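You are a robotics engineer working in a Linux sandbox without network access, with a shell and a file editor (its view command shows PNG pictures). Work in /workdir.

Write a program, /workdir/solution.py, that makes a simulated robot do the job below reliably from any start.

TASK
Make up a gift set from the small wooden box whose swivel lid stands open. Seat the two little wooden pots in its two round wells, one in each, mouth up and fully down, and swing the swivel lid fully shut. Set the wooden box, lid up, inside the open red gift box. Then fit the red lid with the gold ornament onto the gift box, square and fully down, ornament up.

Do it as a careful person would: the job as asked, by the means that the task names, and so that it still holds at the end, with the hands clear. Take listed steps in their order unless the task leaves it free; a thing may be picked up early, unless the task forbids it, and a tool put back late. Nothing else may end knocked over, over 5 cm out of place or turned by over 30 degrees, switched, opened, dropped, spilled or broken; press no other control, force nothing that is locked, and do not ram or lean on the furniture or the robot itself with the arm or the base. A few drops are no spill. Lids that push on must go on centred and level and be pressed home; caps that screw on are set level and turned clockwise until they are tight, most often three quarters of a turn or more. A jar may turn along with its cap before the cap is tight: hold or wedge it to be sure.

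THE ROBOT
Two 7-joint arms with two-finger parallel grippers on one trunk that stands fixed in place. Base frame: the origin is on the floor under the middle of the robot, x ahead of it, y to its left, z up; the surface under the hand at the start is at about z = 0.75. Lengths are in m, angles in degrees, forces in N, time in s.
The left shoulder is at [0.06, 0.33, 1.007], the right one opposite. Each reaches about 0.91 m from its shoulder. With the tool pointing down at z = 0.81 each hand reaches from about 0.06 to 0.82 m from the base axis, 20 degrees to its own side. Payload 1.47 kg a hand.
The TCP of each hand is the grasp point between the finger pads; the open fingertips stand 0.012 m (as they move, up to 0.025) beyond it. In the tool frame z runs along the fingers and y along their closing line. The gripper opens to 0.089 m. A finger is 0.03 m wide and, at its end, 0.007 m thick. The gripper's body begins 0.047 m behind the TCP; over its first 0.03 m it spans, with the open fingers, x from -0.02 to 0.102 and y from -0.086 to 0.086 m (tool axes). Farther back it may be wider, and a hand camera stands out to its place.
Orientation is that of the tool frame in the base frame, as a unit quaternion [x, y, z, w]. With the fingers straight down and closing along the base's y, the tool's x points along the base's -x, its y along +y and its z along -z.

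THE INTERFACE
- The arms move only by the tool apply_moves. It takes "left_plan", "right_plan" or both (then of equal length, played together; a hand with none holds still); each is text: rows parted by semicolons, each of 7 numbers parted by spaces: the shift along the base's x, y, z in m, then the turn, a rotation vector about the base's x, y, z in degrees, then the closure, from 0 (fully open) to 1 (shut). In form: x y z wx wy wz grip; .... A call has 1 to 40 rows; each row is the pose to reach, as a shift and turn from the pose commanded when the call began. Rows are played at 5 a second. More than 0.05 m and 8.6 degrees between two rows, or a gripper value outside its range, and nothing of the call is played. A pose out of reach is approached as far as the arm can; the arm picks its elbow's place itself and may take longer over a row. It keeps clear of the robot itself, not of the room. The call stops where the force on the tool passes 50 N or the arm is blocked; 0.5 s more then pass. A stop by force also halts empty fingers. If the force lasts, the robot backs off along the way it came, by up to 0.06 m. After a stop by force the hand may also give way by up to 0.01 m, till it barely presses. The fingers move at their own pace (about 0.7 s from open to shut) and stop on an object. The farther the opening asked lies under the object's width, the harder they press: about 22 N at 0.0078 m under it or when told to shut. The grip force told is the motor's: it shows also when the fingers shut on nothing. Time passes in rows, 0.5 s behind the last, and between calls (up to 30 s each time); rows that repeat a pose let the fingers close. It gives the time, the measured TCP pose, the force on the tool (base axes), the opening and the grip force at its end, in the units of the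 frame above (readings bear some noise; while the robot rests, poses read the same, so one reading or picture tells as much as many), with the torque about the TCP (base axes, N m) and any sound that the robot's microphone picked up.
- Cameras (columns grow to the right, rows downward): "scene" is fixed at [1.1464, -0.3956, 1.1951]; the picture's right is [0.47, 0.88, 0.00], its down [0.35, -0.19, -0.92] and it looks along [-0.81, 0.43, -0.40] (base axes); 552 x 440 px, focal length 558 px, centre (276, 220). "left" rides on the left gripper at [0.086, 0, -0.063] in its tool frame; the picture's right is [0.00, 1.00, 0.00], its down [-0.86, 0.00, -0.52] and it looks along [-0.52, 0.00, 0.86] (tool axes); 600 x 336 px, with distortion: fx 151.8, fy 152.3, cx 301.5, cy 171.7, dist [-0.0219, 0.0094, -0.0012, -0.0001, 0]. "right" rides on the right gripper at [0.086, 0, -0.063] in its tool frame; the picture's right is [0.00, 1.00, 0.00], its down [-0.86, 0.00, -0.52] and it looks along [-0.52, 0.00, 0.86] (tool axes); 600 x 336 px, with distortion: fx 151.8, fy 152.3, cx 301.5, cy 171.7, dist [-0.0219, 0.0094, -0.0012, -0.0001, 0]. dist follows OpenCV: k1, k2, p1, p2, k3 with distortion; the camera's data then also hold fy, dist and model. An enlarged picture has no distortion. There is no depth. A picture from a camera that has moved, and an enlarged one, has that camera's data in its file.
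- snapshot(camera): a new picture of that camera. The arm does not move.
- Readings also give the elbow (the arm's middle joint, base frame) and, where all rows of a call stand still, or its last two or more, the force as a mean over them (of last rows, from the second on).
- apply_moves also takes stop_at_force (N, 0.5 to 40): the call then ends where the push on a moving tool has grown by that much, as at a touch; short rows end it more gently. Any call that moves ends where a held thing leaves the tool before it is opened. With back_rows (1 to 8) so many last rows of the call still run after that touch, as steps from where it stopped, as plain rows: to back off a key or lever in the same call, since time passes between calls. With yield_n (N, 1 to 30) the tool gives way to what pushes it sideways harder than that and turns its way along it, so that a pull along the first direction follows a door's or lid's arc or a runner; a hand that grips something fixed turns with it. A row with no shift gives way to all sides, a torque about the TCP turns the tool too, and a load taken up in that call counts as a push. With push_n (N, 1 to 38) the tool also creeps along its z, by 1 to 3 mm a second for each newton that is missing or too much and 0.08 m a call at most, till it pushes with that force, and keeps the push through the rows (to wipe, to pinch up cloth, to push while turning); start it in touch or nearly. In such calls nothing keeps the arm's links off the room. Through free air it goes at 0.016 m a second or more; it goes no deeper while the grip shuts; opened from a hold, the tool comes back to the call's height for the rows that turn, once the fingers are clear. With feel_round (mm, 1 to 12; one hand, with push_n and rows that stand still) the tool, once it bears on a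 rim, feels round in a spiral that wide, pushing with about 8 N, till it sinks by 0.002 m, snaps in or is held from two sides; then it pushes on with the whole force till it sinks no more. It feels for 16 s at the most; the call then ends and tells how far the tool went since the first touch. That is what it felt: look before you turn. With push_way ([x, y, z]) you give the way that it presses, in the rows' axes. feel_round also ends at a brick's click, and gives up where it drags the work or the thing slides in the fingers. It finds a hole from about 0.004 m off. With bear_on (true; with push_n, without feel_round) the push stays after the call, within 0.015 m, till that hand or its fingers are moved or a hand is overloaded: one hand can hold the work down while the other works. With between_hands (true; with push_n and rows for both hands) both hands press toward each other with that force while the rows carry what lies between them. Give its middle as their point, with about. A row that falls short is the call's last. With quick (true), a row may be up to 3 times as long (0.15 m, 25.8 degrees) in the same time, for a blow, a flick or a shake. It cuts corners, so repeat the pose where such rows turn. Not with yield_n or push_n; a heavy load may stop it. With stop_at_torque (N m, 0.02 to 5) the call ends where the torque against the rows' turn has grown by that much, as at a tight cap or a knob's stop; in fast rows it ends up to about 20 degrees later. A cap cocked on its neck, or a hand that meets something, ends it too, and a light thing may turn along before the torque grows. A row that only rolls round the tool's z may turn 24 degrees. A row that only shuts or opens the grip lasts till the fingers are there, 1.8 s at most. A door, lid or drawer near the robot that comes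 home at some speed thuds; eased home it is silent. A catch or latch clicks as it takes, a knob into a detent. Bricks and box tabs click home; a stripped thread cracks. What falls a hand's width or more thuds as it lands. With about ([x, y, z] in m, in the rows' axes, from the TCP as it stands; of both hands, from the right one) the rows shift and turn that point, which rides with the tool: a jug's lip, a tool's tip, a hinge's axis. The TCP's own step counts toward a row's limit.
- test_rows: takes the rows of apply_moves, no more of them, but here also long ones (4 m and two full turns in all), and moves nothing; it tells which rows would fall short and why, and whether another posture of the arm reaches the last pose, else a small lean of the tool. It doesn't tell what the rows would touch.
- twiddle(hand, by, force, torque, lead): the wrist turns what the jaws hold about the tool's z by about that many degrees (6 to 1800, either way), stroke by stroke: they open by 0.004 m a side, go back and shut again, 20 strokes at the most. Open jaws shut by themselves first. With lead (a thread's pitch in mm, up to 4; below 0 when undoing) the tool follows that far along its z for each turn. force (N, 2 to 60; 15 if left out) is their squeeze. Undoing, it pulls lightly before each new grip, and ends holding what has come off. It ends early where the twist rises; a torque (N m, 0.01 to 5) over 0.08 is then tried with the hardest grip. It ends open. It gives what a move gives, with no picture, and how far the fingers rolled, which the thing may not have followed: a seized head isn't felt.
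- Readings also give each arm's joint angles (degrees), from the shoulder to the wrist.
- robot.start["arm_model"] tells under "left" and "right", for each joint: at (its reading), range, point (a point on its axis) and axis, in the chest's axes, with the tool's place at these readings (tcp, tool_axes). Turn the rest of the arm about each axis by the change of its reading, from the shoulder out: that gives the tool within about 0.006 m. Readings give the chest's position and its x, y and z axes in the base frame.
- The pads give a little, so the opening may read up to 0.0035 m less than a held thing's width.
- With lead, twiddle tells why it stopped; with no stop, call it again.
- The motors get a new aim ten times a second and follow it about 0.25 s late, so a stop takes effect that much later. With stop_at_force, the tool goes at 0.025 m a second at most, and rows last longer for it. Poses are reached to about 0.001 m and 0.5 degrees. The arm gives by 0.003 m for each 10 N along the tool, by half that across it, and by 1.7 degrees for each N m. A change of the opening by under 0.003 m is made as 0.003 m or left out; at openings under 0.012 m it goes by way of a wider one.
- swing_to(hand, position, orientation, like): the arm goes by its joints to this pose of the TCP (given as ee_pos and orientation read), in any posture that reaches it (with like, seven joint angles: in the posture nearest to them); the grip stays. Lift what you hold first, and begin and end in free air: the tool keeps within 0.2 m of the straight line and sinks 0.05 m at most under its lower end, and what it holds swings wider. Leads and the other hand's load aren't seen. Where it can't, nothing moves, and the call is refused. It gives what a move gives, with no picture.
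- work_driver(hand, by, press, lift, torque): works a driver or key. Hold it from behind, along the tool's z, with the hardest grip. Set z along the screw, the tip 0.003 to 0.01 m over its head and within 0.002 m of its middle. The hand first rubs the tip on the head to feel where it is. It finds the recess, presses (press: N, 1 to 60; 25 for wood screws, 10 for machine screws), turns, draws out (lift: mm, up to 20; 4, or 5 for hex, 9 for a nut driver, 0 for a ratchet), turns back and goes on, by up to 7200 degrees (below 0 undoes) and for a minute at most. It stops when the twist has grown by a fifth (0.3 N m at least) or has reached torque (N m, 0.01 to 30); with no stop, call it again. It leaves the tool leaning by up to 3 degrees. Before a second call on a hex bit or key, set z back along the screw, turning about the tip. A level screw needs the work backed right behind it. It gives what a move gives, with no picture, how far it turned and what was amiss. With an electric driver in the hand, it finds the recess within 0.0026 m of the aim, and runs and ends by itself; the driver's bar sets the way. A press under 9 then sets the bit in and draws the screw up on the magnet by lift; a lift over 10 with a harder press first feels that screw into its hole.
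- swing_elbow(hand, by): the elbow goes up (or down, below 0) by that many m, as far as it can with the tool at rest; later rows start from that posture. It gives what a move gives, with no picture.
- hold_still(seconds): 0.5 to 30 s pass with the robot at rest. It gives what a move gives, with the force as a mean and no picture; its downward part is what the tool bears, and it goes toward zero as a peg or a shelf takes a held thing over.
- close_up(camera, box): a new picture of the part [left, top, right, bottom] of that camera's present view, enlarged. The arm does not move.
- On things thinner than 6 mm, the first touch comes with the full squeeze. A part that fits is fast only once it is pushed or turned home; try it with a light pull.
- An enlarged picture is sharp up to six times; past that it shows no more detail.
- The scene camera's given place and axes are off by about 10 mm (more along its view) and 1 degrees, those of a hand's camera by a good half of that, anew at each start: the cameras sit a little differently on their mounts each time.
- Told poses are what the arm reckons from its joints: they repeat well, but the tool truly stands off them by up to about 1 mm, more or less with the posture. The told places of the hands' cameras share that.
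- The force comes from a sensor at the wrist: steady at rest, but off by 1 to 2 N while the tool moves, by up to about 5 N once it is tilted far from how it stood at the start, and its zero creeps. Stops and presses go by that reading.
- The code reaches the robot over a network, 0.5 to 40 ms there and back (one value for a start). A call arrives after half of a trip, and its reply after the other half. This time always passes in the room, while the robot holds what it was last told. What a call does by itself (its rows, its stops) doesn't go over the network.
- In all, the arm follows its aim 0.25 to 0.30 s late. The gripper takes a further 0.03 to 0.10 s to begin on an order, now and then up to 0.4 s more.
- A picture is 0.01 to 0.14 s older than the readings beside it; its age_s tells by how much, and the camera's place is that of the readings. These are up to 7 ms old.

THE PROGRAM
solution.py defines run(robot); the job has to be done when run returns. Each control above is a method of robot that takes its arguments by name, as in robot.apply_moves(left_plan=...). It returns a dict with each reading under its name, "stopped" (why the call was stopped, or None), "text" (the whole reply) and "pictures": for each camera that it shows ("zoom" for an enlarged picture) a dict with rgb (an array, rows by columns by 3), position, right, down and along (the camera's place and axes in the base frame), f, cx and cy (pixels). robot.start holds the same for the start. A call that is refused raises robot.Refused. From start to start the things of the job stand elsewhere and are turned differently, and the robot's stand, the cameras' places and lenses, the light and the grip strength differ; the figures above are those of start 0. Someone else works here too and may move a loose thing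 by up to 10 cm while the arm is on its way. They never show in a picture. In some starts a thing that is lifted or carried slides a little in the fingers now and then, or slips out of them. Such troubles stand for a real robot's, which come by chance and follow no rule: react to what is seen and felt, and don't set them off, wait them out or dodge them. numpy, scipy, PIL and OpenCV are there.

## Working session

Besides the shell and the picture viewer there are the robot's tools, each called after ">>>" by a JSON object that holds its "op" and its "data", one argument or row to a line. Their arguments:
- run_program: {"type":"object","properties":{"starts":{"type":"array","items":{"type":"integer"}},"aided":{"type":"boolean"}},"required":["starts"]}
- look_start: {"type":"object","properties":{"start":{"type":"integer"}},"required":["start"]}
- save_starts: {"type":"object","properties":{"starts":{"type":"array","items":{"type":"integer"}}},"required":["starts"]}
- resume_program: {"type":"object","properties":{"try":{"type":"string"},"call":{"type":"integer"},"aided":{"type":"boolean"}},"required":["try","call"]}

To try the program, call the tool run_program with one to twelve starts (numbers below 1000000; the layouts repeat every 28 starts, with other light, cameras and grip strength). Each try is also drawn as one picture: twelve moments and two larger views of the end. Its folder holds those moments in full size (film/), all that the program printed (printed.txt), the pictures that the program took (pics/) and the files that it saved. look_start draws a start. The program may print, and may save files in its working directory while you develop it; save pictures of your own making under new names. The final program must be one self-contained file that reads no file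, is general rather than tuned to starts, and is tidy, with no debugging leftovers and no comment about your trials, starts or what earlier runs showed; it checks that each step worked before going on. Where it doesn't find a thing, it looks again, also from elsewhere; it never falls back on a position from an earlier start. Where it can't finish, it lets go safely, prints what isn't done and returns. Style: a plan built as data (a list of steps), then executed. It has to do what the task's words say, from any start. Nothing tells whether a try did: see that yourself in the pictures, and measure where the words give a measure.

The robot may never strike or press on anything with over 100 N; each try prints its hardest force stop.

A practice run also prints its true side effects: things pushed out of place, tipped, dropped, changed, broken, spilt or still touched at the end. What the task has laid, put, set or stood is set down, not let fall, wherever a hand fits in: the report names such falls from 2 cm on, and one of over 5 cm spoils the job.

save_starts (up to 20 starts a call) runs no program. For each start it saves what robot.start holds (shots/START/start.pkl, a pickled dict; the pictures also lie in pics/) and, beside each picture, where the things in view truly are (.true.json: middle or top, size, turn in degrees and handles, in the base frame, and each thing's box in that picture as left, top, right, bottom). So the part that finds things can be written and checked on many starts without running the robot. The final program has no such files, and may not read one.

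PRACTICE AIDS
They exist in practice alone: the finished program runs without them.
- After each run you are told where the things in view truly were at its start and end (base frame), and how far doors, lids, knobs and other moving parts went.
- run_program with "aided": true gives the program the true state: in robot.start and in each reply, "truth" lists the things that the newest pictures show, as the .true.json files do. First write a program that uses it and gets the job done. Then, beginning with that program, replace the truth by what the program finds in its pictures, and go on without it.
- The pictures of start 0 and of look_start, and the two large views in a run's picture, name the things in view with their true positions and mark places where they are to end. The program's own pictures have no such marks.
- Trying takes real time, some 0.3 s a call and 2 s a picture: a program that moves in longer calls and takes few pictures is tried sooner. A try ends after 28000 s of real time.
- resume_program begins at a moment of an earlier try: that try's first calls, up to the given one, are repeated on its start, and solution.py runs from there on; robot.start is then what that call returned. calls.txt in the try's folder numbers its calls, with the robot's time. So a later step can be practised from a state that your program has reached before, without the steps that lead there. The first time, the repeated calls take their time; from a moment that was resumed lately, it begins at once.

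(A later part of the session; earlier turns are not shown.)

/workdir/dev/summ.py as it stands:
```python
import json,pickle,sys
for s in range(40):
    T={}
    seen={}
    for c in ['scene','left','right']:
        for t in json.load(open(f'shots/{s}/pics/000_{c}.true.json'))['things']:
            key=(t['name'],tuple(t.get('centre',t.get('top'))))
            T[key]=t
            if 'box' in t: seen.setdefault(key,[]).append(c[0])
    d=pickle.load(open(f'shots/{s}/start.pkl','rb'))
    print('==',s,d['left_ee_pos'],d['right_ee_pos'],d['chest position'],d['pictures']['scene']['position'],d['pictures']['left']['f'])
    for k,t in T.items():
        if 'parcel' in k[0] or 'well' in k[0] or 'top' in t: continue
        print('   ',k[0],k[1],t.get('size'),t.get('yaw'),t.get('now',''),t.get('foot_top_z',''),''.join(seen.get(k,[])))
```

View /workdir/dev/m.png

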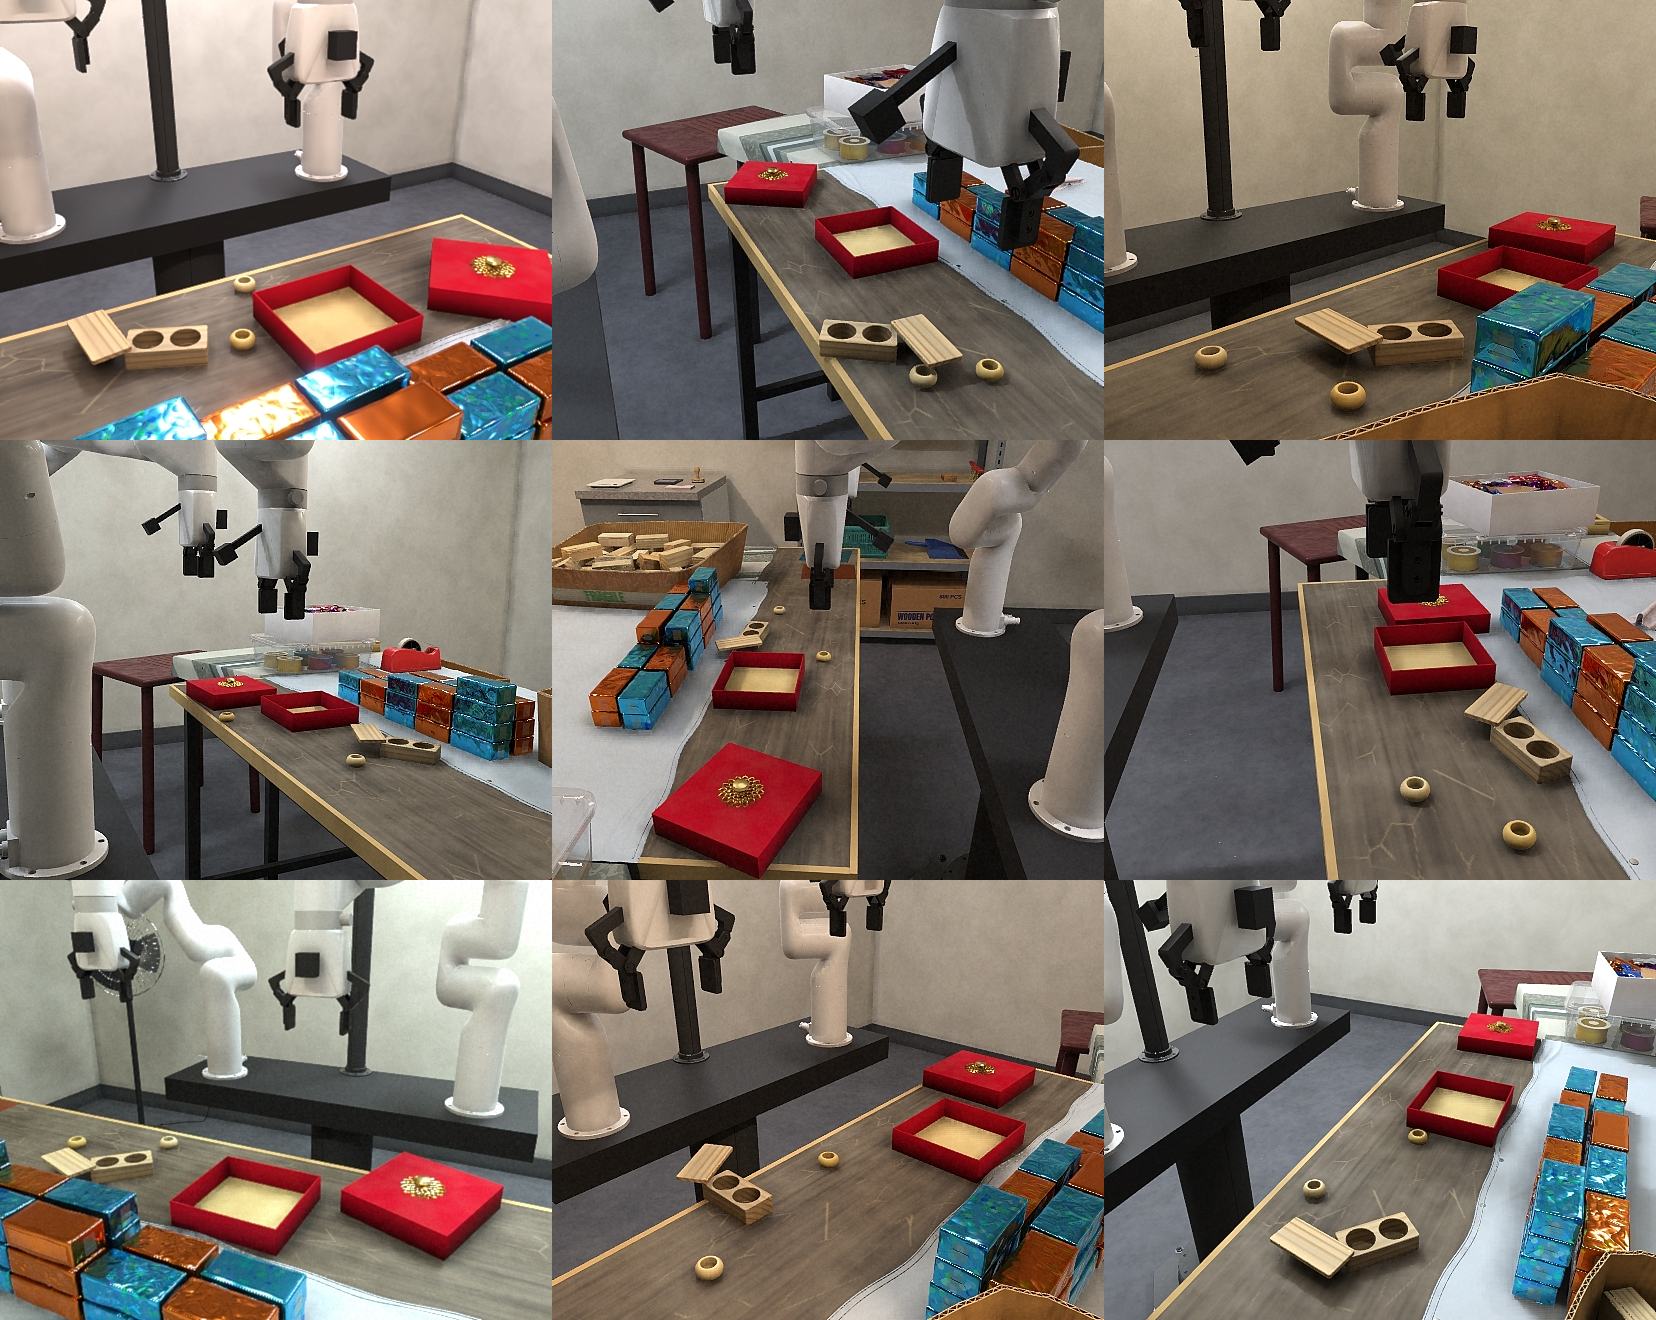

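```bash
cd /workdir; python3 dev/summ.py | sed -n 150,215p; python3 -c "
from PIL import Image
W=Image.new('RGB',(600*2,336*4))
for i in range(4):
    W.paste(Image.open(f'shots/{i+1}/pics/000_right.png'),(0,336*i))
    W.paste(Image.open(f'shots/{i+1}/pics/000_left.png'),(600,336*i))
W.save('dev/m.png')
"; cat shots/1/pics/000_left.true.json | python3 -c "
import json,sys
for t in json.load(sys.stdin)['things']: print(t)"; for i in 0 1 2 3 28 29; do cat shots/$i/pics/000_left.json; echo; done
```

```text
== 21 [0.3885, 0.0475, 1.0825] [0.4607, -0.4363, 1.0501] [-0.0, -0.0, 1.007] [ 0.2828 -0.9015  1.0744] 151.8
    wooden pot (0.43, -0.163, 0.758) [0.033, 0.033, 0.017] 159.0  [0.75, 0.767] slr
    wooden pot (0.513, -0.107, 0.758) [0.033, 0.033, 0.017] -24.0  [0.75, 0.767] slr
    swivel lid (0.473, -0.323, 0.78) None None 120.0  slr
    filled wooden box (0.534, -0.382, 0.763) [0.099, 0.048, 0.026] -37.0  [0.75, 0.776] slr
    red gift box lid (0.543, 0.243, 0.777) [0.173, 0.165, 0.055] -89.0  [0.75, 0.804] slr
    red gift box (0.57, 0.03, 0.77) [0.165, 0.157, 0.04] 90.0  [0.75, 0.79] slr
    swivel lid (0.824, -0.53, 0.866) None None 0.0  lr
    cut sheet of wrapping foil (0.48, -0.75, 0.75) None None   lr
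== 22 [0.3903, 0.0325, 1.0841] [0.3864, -0.2541, 1.0858] [0.0, -0.0, 1.0071] [ 0.9068 -0.6509  1.2462] 151.8
    wooden pot (0.482, -0.181, 0.758) [0.033, 0.033, 0.017] 32.0  [0.75, 0.767] slr
    wooden pot (0.451, -0.258, 0.758) [0.033, 0.033, 0.017] -129.0  [0.75, 0.767] slr
    swivel lid (0.639, -0.325, 0.78) None None 120.0  slr
    filled wooden box (0.586, -0.26, 0.763) [0.099, 0.048, 0.026] 136.0  [0.75, 0.776] slr
    red gift box lid (0.539, 0.356, 0.777) [0.173, 0.165, 0.055] 45.0  [0.75, 0.804] slr
    red gift box (0.62, 0.03, 0.77) [0.165, 0.157, 0.04] 90.0  [0.75, 0.79] slr
== 23 [0.3885, 0.0485, 1.0905] [0.3882, -0.2521, 1.0866] [-0.0, -0.0, 1.007] [ 0.9876 -0.6041  1.1541] 151.8
    wooden pot (0.479, -0.021, 0.758) [0.033, 0.033, 0.017] -4.0  [0.75, 0.767] slr
    wooden pot (0.52, -0.159, 0.758) [0.033, 0.033, 0.017] -33.0  [0.75, 0.767] slr
    swivel lid (0.423, -0.35, 0.78) None None 120.0  slr
    filled wooden box (0.497, -0.31, 0.763) [0.099, 0.048, 0.026] 35.0  [0.75, 0.776] slr
    red gift box lid (0.549, 0.36, 0.777) [0.173, 0.165, 0.055] 84.0  [0.75, 0.804] slr
    red gift box (0.62, 0.03, 0.77) [0.165, 0.157, 0.04] 90.0  [0.75, 0.79] slr
== 24 [0.3811, 0.0913, 1.0736] [0.4092, -0.3132, 1.0707] [-0.0001, -0.0001, 1.0072] [1.0923 0.5151 1.1523] 151.8
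    wooden pot (0.503, -0.317, 0.758) [0.033, 0.033, 0.017] 54.0  [0.75, 0.767] slr
    wooden pot (0.408, -0.248, 0.758) [0.033, 0.033, 0.017] 80.0  [0.75, 0.767] slr
    swivel lid (0.485, -0.234, 0.78) None None 120.0  slr
    filled wooden box (0.569, -0.231, 0.763) [0.099, 0.048, 0.026] 9.0  [0.75, 0.776] slr
    red gift box lid (0.575, 0.327, 0.777) [0.173, 0.165, 0.055] 96.0  [0.75, 0.804] slr
    red gift box (0.57, 0.03, 0.77) [0.165, 0.157, 0.04] 90.0  [0.75, 0.79] slr
== 25 [0.4905, 0.0045, 1.0508] [0.4327, -0.3127, 1.0275] [-0.0002, -0.0003, 1.007] [1.0365 0.4863 1.1575] 151.8
    wooden pot (0.582, -0.393, 0.758) [0.033, 0.033, 0.017] -149.0  [0.75, 0.767] slr
    wooden pot (0.516, -0.302, 0.758) [0.033, 0.033, 0.017] -43.0  [0.75, 0.767] slr
    swivel lid (0.593, -0.263, 0.78) None None 120.0  slr
    filled wooden box (0.545, -0.193, 0.763) [0.099, 0.048, 0.026] 131.0  [0.75, 0.776] slr
    red gift box lid (0.543, 0.18, 0.777) [0.173, 0.165, 0.055] 168.0  [0.75, 0.804] slr
    red gift box (0.62, -0.02, 0.77) [0.165, 0.157, 0.04] 90.0  [0.75, 0.79] slr
== 26 [0.457, 0.0715, 0.9961] [0.401, -0.3527, 1.086] [-0.0, 0.0, 1.007] [ 1.1207 -0.6919  1.1546] 151.8
    wooden pot (0.722, -0.414, 0.758) [0.033, 0.033, 0.017] 106.0  [0.75, 0.767] slr
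    wooden pot (0.537, -0.008, 0.758) [0.033, 0.033, 0.017] 124.0  [0.75, 0.767] slr
    swivel lid (0.525, -0.37, 0.78) None None 120.0  slr
    filled wooden box (0.593, -0.321, 0.763) [0.099, 0.048, 0.026] 43.0  [0.75, 0.776] slr
    red gift box lid (0.612, 0.326, 0.777) [0.173, 0.165, 0.055] 112.0  [0.75, 0.804] slr
    red gift box (0.67, 0.03, 0.77) [0.165, 0.157, 0.04] 90.0  [0.75, 0.79] slr
== 27 [0.4536, 0.0949, 1.0208] [0.3765, -0.2691, 1.0897] [-0.0001, 0.0001, 1.0071] [-0.0055  0.741   1.1526] 151.8
    wooden pot (0.582, -0.39, 0.758) [0.033, 0.033, 0.017] -145.0  [0.75, 0.767] slr
    wooden pot (0.457, -0.062, 0.758) [0.033, 0.033, 0.017] 114.0  [0.75, 0.767] slr
    swivel lid (0.664, -0.124, 0.78) None None 120.0  slr
    filled wooden box (0.616, -0.194, 0.763) [0.099, 0.048, 0.026] -118.0  [0.75, 0.776] slr
    red gift box lid (0.504, 0.304, 0.777) [0.173, 0.165, 0.055] 66.0  [0.75, 0.804] slr
    red gift box (0.57, 0.03, 0.77) [0.165, 0.157, 0.04] 90.0  [0.75, 0.79] slr
== 28 [0.3891, 0.0418, 1.0856] [0.4403, -0.3115, 1.0001] [0.0, 0.0002, 1.0069] [ 1.5283 -0.3039  1.2962] 151.8
    wooden pot (0.471, -0.08, 0.758) [0.033, 0.033, 0.017] 67.0  [0.75, 0.767] slr
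    wooden pot (0.593, -0.143, 0.758) [0.033, 0.033, 0.017] 8.0  [0.75, 0.767] slr
    swivel lid (0.523, -0.306, 0.78) None None 120.0  slr
    filled wooden box (0.566, -0.233, 0.763) [0.099, 0.048, 0.026] 66.0  [0.75, 0.776] slr
    red gift box lid (0.651, 0.239, 0.777) [0.173, 0.165, 0.055] 45.0  [0.75, 0.804] slr
    red gift box (0.62, -0.02, 0.77) [0.165, 0.157, 0.04] 90.0  [0.75, 0.79] slr
== 29 [0.3886, 0.0502, 1.066] [0.3603, -0.2903, 1.0903] [0.0002, 0.0, 1.0071] [ 0.0248 -0.7161  1.1263] 151.8
    wooden pot (0.512, -0.313, 0.758) [0.033, 0.033, 0.017] -160.0  [0.75, 0.767] slr
    wooden pot (0.592, -0.335, 0.758) [0.033, 0.033, 0.017] -48.0  [0.75, 0.767] slr
    swivel lid (0.537, -0.274, 0.78) None None 120.0  slr
    filled wooden box (0.47, -0.222, 0.763) [0.099, 0.048, 0.026] 149.0  [0.75, 0.776] slr
    red gift box lid (0.547, 0.37, 0.777) [0.173, 0.165, 0.055] -122.0  [0.75, 0.804] slr
    red gift box (0.62, 0.03, 0.77) [0.165, 0.157, 0.04] 90.0  [0.75, 0.79] slr
== 30 [0.4501, 0.1082, 0.9934] [0.4284, -0.3188, 1.0197] [-0.0, -0.0, 1.0068] [ 0.3568 -0.8142  1.1864] 151.8
{'name': 'wooden pot', 'centre': [0.512, -0.313, 0.758], 'size': [0.033, 0.033, 0.017], 'yaw': -160.0, 'tilt': 0, 'foot_top_z': [0.75, 0.767], 'box': [180, 160, 193, 168]}
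{'name': 'pin end well', 'top': [0.49, -0.234, 0.752], 'size': [0.038, 0.038], 'yaw': 149.0}
{'name': 'wooden pot', 'centre': [0.592, -0.335, 0.758], 'size': [0.033, 0.033, 0.017], 'yaw': -48.0, 'tilt': 0, 'foot_top_z': [0.75, 0.767], 'box': [184, 183, 195, 191]}
{'name': 'free end well', 'top': [0.451, -0.21, 0.752], 'size': [0.038, 0.038], 'yaw': 149.0}
{'name': 'swivel lid', 'centre': [0.537, -0.274, 0.78], 'handles': [[0.536, -0.311, 0.78]], 'moves': 'turns', 'axis': [0.0, 0.0, 1.0], 'pivot': [0.518, -0.228, 0.776], 'now': 120.0, 'shut_open': [0.0, 135.0], 'box': [178, 168, 217, 184]}
{'name': 'filled wooden box', 'centre': [0.47, -0.222, 0.763], 'size': [0.099, 0.048, 0.026], 'yaw': 149.0, 'tilt': 0, 'foot_top_z': [0.75, 0.776], 'box': [197, 133, 226, 171]}
{'name': 'red gift box', 'top': [0.62, 0.03, 0.753], 'size': [0.148, 0.14], 'yaw': 90.0}
{'name': 'red gift box lid', 'centre': [0.547, 0.37, 0.777], 'size': [0.173, 0.165, 0.055], 'yaw': -122.0, 'tilt': 0, 'foot_top_z': [0.75, 0.804], 'handles': [[0.547, 0.37, 0.799]], 'box': [371, 138, 461, 209]}
{'name': 'red gift box', 'centre': [0.62, 0.03, 0.77], 'size': [0.165, 0.157, 0.04], 'yaw': 90.0, 'tilt': 0, 'foot_top_z': [0.75, 0.79], 'box': [272, 173, 330, 217]}
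{'name': 'cut sheet of wrapping foil', 'centre': [0.53, -0.75, 0.75], 'corners': [[0.436, -0.675, 0.75], [0.445, -0.834, 0.75], [0.624, -0.825, 0.751], [0.616, -0.665, 0.751]], 'top_z': 0.751, 'own_corners': [[0.624, -0.825, 0.751], [0.616, -0.665, 0.751], [0.436, -0.675, 0.75], [0.445, -0.834, 0.75]], 'lies_open': 1.0, 'box': [-30, 137, 96, 194]}
{'name': 'wrapped parcel', 'centre': [0.816, -0.287, 0.868], 'size': [0.101, 0.05, 0.034], 'yaw': 93.0, 'tilt': 0, 'foot_top_z': [0.851, 0.885]}
{'name': 'wrapped parcel', 'centre': [0.815, -0.288, 0.834], 'size': [0.101, 0.05, 0.034], 'yaw': 93.0, 'tilt': 0, 'foot_top_z': [0.818, 0.851]}
{"position": [0.374, 0.0564, 1.0642], "right": [-0.0022, 1.0, -0.0001], "down": [0.8558, 0.002, 0.5173], "along": [0.5173, 0.001, -0.8558], "f": 151.8, "cx": 301.5, "cy": 171.7, "fy": 152.3, "dist": [-0.0219, 0.0094, -0.0012, -0.0001, 0], "model": "radial", "age_s": 0.056}
{"position": [0.3037, 0.0286, 1.1543], "right": [-0.001, 1.0, -0.0001], "down": [0.856, 0.0009, 0.517], "along": [0.517, 0.0005, -0.856], "f": 151.8, "cx": 301.5, "cy": 171.7, "fy": 152.3, "dist": [-0.0219, 0.0094, -0.0012, -0.0001, 0], "model": "radial", "age_s": 0.02}
{"position": [0.3762, 0.0341, 1.0618], "right": [-0.0014, 1.0, -0.0011], "down": [0.8562, 0.0017, 0.5167], "along": [0.5167, -0.0002, -0.8562], "f": 151.8, "cx": 301.5, "cy": 171.7, "fy": 152.3, "dist": [-0.0219, 0.0094, -0.0012, -0.0001, 0], "model": "radial", "age_s": 0.047}
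{"position": [0.2909, 0.1039, 1.135], "right": [-0.0011, 1.0, 0.0004], "down": [0.856, 0.0007, 0.517], "along": [0.517, 0.001, -0.856], "f": 151.8, "cx": 301.5, "cy": 171.7, "fy": 152.3, "dist": [-0.0219, 0.0094, -0.0012, -0.0001, 0], "model": "radial", "age_s": 0.028}
{"position": [0.3028, 0.0408, 1.1494], "right": [-0.0009, 1.0, 0.0011], "down": [0.856, 0.0002, 0.5169], "along": [0.5169, 0.0015, -0.856], "f": 151.8, "cx": 301.5, "cy": 171.7, "fy": 152.3, "dist": [-0.0219, 0.0094, -0.0012, -0.0001, 0], "model": "radial", "age_s": 0.034}
{"position": [0.3028, 0.049, 1.13], "right": [-0.0005, 1.0, -0.0024], "down": [0.8551, 0.0018, 0.5183], "along": [0.5183, -0.0018, -0.8551], "f": 151.8, "cx": 301.5, "cy": 171.7, "fy": 152.3, "dist": [-0.0219, 0.0094, -0.0012, -0.0001, 0], "model": "radial", "age_s": 0.127}
```

View /workdir/dev/m.png

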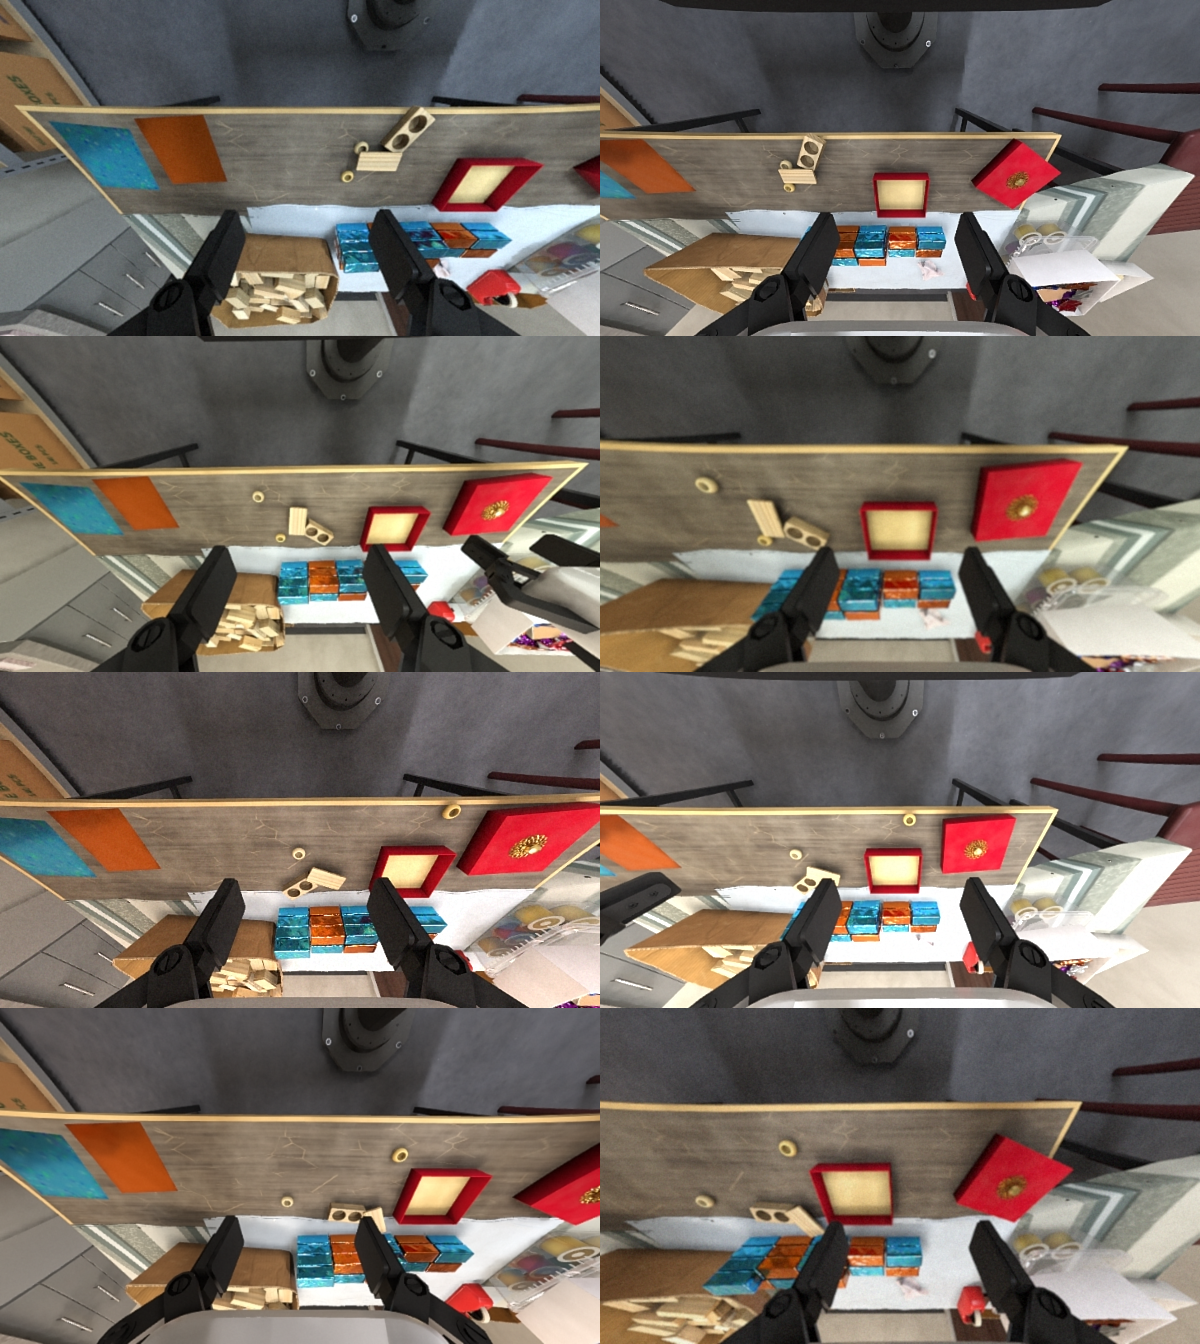

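```bash
cd /workdir; cat > dev/xlib.py <<'E'
import numpy as np, pickle, time
from scipy.spatial.transform import Rotation as Rot
def down(yaw=0.0, pitch=0.0, roll=0.0):
    return Rot.from_euler('z',yaw,degrees=True)*Rot.from_euler('y',pitch,degrees=True)*Rot.from_euler('x',roll,degrees=True)*Rot.from_quat([0,1,0,0])
class X:
    def __init__(s,robot):
        s.r=robot; s.last=dict(robot.start); s.grip={'left':0.,'right':0.}; s.log=[]; s.truth={}
        s.upd(robot.start)
    def upd(s,rep):
        s.last.update({k:v for k,v in rep.items()})
        return rep
    def pos(s,h): return np.array(s.last[h+'_ee_pos'],float)
    def rot(s,h): return Rot.from_quat(s.last[h+'_orientation'])
    def move(s,h,p=None,R=None,grip=None,step=0.04,**kw):
        d=np.zeros(3) if p is None else np.array(p)-s.pos(h)
        w=np.zeros(3) if R is None else (R*s.rot(h).inv()).as_rotvec(degrees=True)
        if grip is not None: s.grip[h]=grip
        n=int(max(1,np.ceil(np.linalg.norm(d)/step),np.ceil(np.linalg.norm(w)/8)))
        rows=['%.5f %.5f %.5f %.3f %.3f %.3f %.4f'%(*(d*i/n),*(w*i/n),s.grip[h]) for i in range(1,n+1)]
        rep=s.upd(s.r.apply_moves(**{h+'_plan':';'.join(rows)},**kw))
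        print('move',h,None if p is None else np.round(p,4),'->',s.pos(h),'w',s.last[h+'_width'],'F',s.last[h+'_force'],'T',s.last[h+'_wrist_torque'],'gf',s.last[h+'_gripper_force'],rep['stopped'],s.last['clock'],s.last[h+'_joint angles'])
        return rep
    def keep(s,tag,rep):
        s.log.append((tag,rep)); return rep
    def snap(s,c,tag=''): return s.keep(tag,s.upd(s.r.snapshot(camera=c)))
    def zoom(s,c,box,tag=''): return s.keep(tag,s.upd(s.r.close_up(camera=c,box=[int(b) for b in box])))
    def cam(s,c):
        if c=='scene': return s.r.start['pictures']['scene']
        R=s.rot(c); return dict(position=s.pos(c)+R.apply([0.086,0,-0.063]),right=R.apply([0,1,0]),down=R.apply([-0.856,0,-0.517]),along=R.apply([-0.517,0,0.856]),f=151.8,cx=301.5,cy=171.7)
    def zoom_at(s,c,P,r,tag=''):
        k=s.cam(c); d=np.array(P)-k['position']; z=d@k['along']
        u=k['cx']+k['f']*(d@k['right'])/z; v=k['cy']+k['f']*(d@k['down'])/z; q=k['f']*r/z
        W,H=(552,440) if c=='scene' else (600,336)
        return s.zoom(c,[max(0,u-q),max(0,v-q),min(W,u+q),min(H,v+q)],tag)
    def save(s): pickle.dump(s.log,open('log.pkl','wb'))
def find(rep,name):
    t=rep['truth']
    if isinstance(t,dict): t=t['things']
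    return [x for x in t if x['name']==name]
E
cat dev/xlib.py > solution.py; cat >> solution.py <<'E'
def run(robot):
    x=X(robot)
    print(robot.start['truth'])
    print([a for a in dir(robot) if not a.startswith('_')])
    try:
        box=np.array([0.566,-0.233,0.776]); lid=np.array([0.651,0.239,0.79]); pot=np.array([0.593,-0.143,0.758]); rb=np.array([0.62,-0.02,0.79])
        r=x.zoom_at('scene',lid+[0,0,0.01],0.04,'knob'); print(r.keys(), r['text']); print({k:(v if k!='rgb' else v.shape) for k,v in r['pictures']['zoom'].items()})
        x.zoom_at('scene',pot,0.04,'pot')
        x.zoom_at('scene',box+[0,-0.03,0],0.1,'box')
        r=x.move('left',lid+[0,0,0.06],down(45)); print(r.keys(),r['text'],r['pictures'].keys())
        r=x.snap('left','lid'); print(r['text'])
        r=x.zoom('left',[0,0,600,336],'lidfull');print({k:(v if k!='rgb' else v.shape) for k,v in r['pictures']['zoom'].items()})
        r=x.zoom_at('left',lid,0.04,'knob');print({k:(v if k!='rgb' else v.shape) for k,v in r['pictures']['zoom'].items()})
        x.move('right',box+[0,0,0.07],down(0))
        x.snap('right','box')
        x.zoom_at('right',box+[0,-0.03,0],0.1,'box')
        x.zoom_at('right',pot,0.04,'pot')
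        for g in (0,0.3,0.6,1.0):
            x.move('right',grip=g)
            x.zoom_at('scene',x.pos('right'),0.08,'grip%g'%g)
        x.move('right',rb+[0,0,0.06],down(0),grip=0)
        x.zoom('right',[130,0,470,336],'rb')
    finally:
        x.save()
E
```

```text
(no output)
```

>>> {"op": "run_program", "data": {
  "starts": [0],
  "aided": true
}}

```text
start 0: the program ran to its end; ended at 12 s after 21 calls; force stops 0; side effects: none; picture: runs/003_start0/film.png
truly, at the start (base frame, m): wooden pot middle [0.471, -0.08, 0.758], turned 67.0 degrees; pin end well top [0.557, -0.254, 0.752], turned 66.0 degrees; wooden pot middle [0.593, -0.143, 0.758], turned 8.0 degrees; free end well top [0.575, -0.212, 0.752], turned 66.0 degrees; swivel lid middle [0.523, -0.306, 0.78], turned to 120.0 degrees (shut 0.0, open 135.0); filled wooden box middle [0.566, -0.233, 0.763], turned 66.0 degrees; red gift box top [0.62, -0.02, 0.753], turned 90.0 degrees; red gift box lid middle [0.651, 0.239, 0.777], turned 45.0 degrees; red gift box middle [0.62, -0.02, 0.77], turned 90.0 degrees; wrapped parcel middle [0.813, 0.092, 0.801], turned 89.0 degrees; wrapped parcel middle [0.81, -0.015, 0.801], turned 91.0 degrees; wrapped parcel middle [0.811, 0.09, 0.767], turned 89.0 degrees; wrapped parcel middle [0.806, -0.131, 0.834], turned 92.0 degrees; wrapped parcel middle [0.81, -0.017, 0.767], turned 90.0 degrees; wrapped parcel middle [0.806, -0.13, 0.801], turned 92.0 degrees
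truly, at the end (base frame, m): wooden pot middle [0.471, -0.08, 0.758], turned 67.0 degrees; pin end well top [0.557, -0.254, 0.752], turned 66.0 degrees; wooden pot middle [0.593, -0.143, 0.758], turned 8.0 degrees; free end well top [0.575, -0.212, 0.752], turned 66.0 degrees; swivel lid middle [0.523, -0.306, 0.78], turned to 120.0 degrees (shut 0.0, open 135.0); filled wooden box middle [0.566, -0.233, 0.763], turned 66.0 degrees; red gift box top [0.62, -0.02, 0.753], turned 90.0 degrees; red gift box lid middle [0.651, 0.239, 0.777], turned 45.0 degrees; red gift box middle [0.62, -0.02, 0.77], turned 90.0 degrees; wrapped parcel middle [0.81, -0.015, 0.801], turned 91.0 degrees; wrapped parcel middle [0.81, -0.017, 0.767], turned 90.0 degrees; wrapped parcel middle [0.806, -0.131, 0.834], turned 92.0 degrees; wrapped parcel middle [0.806, -0.13, 0.801], turned 92.0 degrees; wrapped parcel middle [0.813, 0.092, 0.801], turned 89.0 degrees; wrapped parcel middle [0.805, -0.129, 0.767], turned 93.0 degrees; wrapped parcel middle [0.811, 0.09, 0.767], turned 89.0 degrees
truly, parts that move: swivel lid turns from 0 (shut) to 135 (open) degrees: 120 at the start, 120 to 120 on the way, 120 at the end
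rist_torque', 'right_width', 'right_gripper_force', 'right_joint angles', 'right_elbow', "left joints allow a turn about the tool's z of", 'chest position', 'chest axes', 'truth', 'pictures']) clock: 3.0
left_ee_pos: [0.6509, 0.2384, 0.8499]
left_orientation: [-0.381, 0.925, 0.0, 0.0]
left_force: [-0.1, 0.2, -0.1]
left_wrist_torque: [-0.03, -0.03, 0.0]
left_width: 0.0888
left_gripper_force: 0.0
left_joint angles: [12.7, 31.4, -4.7, 93.8, 3.0, 54.9, -128.3]
left_elbow: [0.2529, 0.291, 1.2301]
right_ee_pos: [0.412, -0.3091, 1.0906]
right_orientation: [-0.001, 1.0, 0.0, 0.0]
right_force: [0.0, -0.1, 0.0]
right_wrist_torque: [0.01, 0.0, 0.0]
right_width: 0.0888
right_gripper_force: 0.0
right_joint angles: [82.8, -50.0, -48.7, 117.2, -35.7, 98.9, -139.9]
right_elbow: [0.074, -0.5351, 1.2221]
left joints allow a turn about the tool's z of: [50.0, -330.0]
chest position: [-0.0001, -0.0, 1.007]
chest axes: [[1.0, 0.0, 0.0], [0.0, 1.0, 0.0], [0.0, 0.0, 1.0]] dict_keys([])
taken
{'position': array([0.5902, 0.177 , 0.9135]), 'right': array([-7.047e-01,  7.095e-01,  4.000e-04]), 'down': array([0.6072, 0.6026, 0.5178]), 'along': array([ 0.3672,  0.3652, -0.8555]), 'f': 148.6, 'cx': 300.9, 'cy': 168.8, 'age_s': 0.039, 'rgb': (332, 600, 3)}
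{'position': array([0.5902, 0.177 , 0.9135]), 'right': array([-7.047e-01,  7.096e-01,  4.000e-04]), 'down': array([0.6072, 0.6026, 0.5178]), 'along': array([ 0.3672,  0.3652, -0.8555]), 'f': 621.6, 'cx': 299.9, 'cy': 125.5, 'age_s': 0.026, 'rgb': (332, 600, 3)}
move right [ 0.566 -0.233  0.846] -> [ 0.5657 -0.2334  0.845 ] w 0.0888 F [0.0, 0.1, 0.2] T [-0.01, 0.0, 0.0] gf 0.1 None 5.4 [127.1, -48.0, -104.0, 112.3, -52.6, 65.2, -134.6]
move right None -> [ 0.5657 -0.2334  0.8453] w 0.0888 F [-0.2, 0.1, 0.1] T [-0.01, -0.03, 0.01] gf 0.0 None 6.2 [127.0, -48.0, -103.9, 112.4, -52.7, 65.1, -134.6]
move right None -> [ 0.5657 -0.2334  0.8453] w 0.062 F [0.0, 0.0, 0.1] T [0.01, -0.01, 0.0] gf 0.1 None 7.2 [127.0, -48.0, -103.9, 112.4, -52.7, 65.1, -134.6]
move right None -> [ 0.5657 -0.2334  0.8453] w 0.036 F [0.1, 0.0, 0.0] T [0.01, 0.01, 0.0] gf 0.2 None 8.4 [127.0, -48.0, -103.9, 112.4, -52.7, 65.1, -134.6]
move right None -> [ 0.5657 -0.2334  0.8453] w 0.0 F [-0.1, 0.0, 0.0] T [0.01, -0.02, 0.0] gf 18.0 None 9.6 [127.0, -48.0, -103.9, 112.4, -52.7, 65.1, -134.6]
move right [ 0.62 -0.02  0.85] -> [ 0.6211 -0.0205  0.8513] w 0.0888 F [0.0, 0.0, -0.1] T [-0.01, 0.01, 0.0] gf 0.0 None 12.2 [170.0, -60.5, -114.3, 76.0, -54.6, 76.9, -124.6]
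```

```bash
cd /workdir; ls runs/003_start0 runs/003_start0/pics; cut -c1-600 runs/003_start0/printed.txt | head -8; cat runs/003_start0/calls.txt | cut -c1-200; cat > dev/mont.py <<'E'
import sys,glob
from PIL import Image, ImageDraw
def mont(files,out,cols=3,cell=None):
    ims=[Image.open(f).convert('RGB') for f in files]
    if cell: ims=[i.resize((cell,int(i.height*cell/i.width))) for i in ims]
    w=max(i.width for i in ims); h=max(i.height for i in ims)
    W=Image.new('RGB',(w*cols,h*((len(ims)+cols-1)//cols)))
    for k,i in enumerate(ims):
        ImageDraw.Draw(i).text((3,3),'/'.join(files[k].split('/')[-3:]),fill=(0,255,0))
        W.paste(i,(w*(k%cols),h*(k//cols)))
    W.save(out)
if __name__=='__main__':
    c=sys.argv[1].split(',')
    mont(sys.argv[2:],'/workdir/dev/m.png',int(c[0]),int(c[1]) if len(c)>1 else None)
E
python3 dev/mont.py 3 $(ls runs/003_start0/pics/*.png | grep -v 000_)
```

```text
runs/003_start0:
calls.txt
film
film.png
log.pkl
pics
printed.txt
solution.py

runs/003_start0/pics:
000_left.json
000_left.png
000_right.json
000_right.png
000_scene.json
000_scene.png
001_zoom.json
001_zoom.png
002_zoom.json
002_zoom.png
003_zoom.json
003_zoom.png
005_left.json
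005_left.png
006_zoom.json
006_zoom.png
007_zoom.json
007_zoom.png
010_right.json
010_right.png
011_zoom.json
011_zoom.png
012_zoom.json
012_zoom.png
014_zoom.json
014_zoom.png
016_zoom.json
016_zoom.png
018_zoom.json
018_zoom.png
020_zoom.json
020_zoom.png
023_zoom.json
023_zoom.png
[{'name': 'wooden pot', 'centre': [0.471, -0.08, 0.758], 'size': [0.033, 0.033, 0.017], 'yaw': 67.0, 'tilt': 0, 'foot_top_z': [0.75, 0.767]}, {'name': 'pin end well', 'top': [0.557, -0.254, 0.752], 'size': [0.038, 0.038], 'yaw': 66.0}, {'name': 'wooden pot', 'centre': [0.593, -0.143, 0.758], 'size': [0.033, 0.033, 0.017], 'yaw': 8.0, 'tilt': 0, 'foot_top_z': [0.75, 0.767]}, {'name': 'free end well', 'top': [0.575, -0.212, 0.752], 'size': [0.038, 0.038], 'yaw': 66.0}, {'name': 'swivel lid', 'centre': [0.523, -0.306, 0.78], 'handles': [[0.486, -0.31, 0.78]], 'moves': 'turns', 'axis': [0.0, 0.0, 
['Refused', 'start']
dict_keys(['stopped', 'text', '8.30 times; it has an f, cx and cy of its own', 'truth', 'pictures']) 8.30 times; it has an f, cx and cy of its own
{'position': array([ 1.1464, -0.3956,  1.1951]), 'right': array([0.4734, 0.8809, 0.    ]), 'down': array([ 0.354 , -0.1902, -0.9157]), 'along': array([-0.8066,  0.4335, -0.4019]), 'f': 4637.0, 'cx': -1525.5, 'cy': -141.1, 'age_s': 0.05, 'rgb': (440, 552, 3)}
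move left [0.651 0.239 0.85 ] -> [0.6509 0.2384 0.8499] w 0.0888 F [-0.1, 0.2, -0.1] T [-0.03, -0.03, 0.0] gf 0.0 None 3.0 [12.7, 31.4, -4.7, 93.8, 3.0, 54.9, -128.3]
dict_keys(['stopped', 'text', 'clock', 'left_ee_pos', 'left_orientation', 'left_force', 'left_wrist_torque', 'left_width', 'left_gripper_force', 'left_joint angles', 'left_elbow', 'right_ee_pos', 'right_orientation', 'right_force', 'right_wrist_torque', 'right_width', 'right_gripper_force', 'right_joint angles', 'right_elbow', "left joints allow a turn about the tool's z of", 'chest position', 'chest axes', 'truth', 'pictures']) clock: 3.0
left_ee_pos: [0.6509, 0.2384, 0.8499]
left_orientation: [-0.381, 0.925, 0.0, 0.0]
1 0.0 s close_up
2 0.0 s close_up
3 0.1 s close_up
4 3.0 s apply_moves
5 3.0 s snapshot
6 3.1 s close_up
7 3.1 s close_up
8 5.4 s apply_moves
9 5.4 s snapshot
10 5.4 s close_up
11 5.5 s close_up
12 6.2 s apply_moves
13 6.2 s close_up
14 7.2 s apply_moves
15 7.2 s close_up
16 8.4 s apply_moves
17 8.4 s close_up
18 9.6 s apply_moves
19 9.6 s close_up
20 12.2 s apply_moves
21 12.2 s close_up
```

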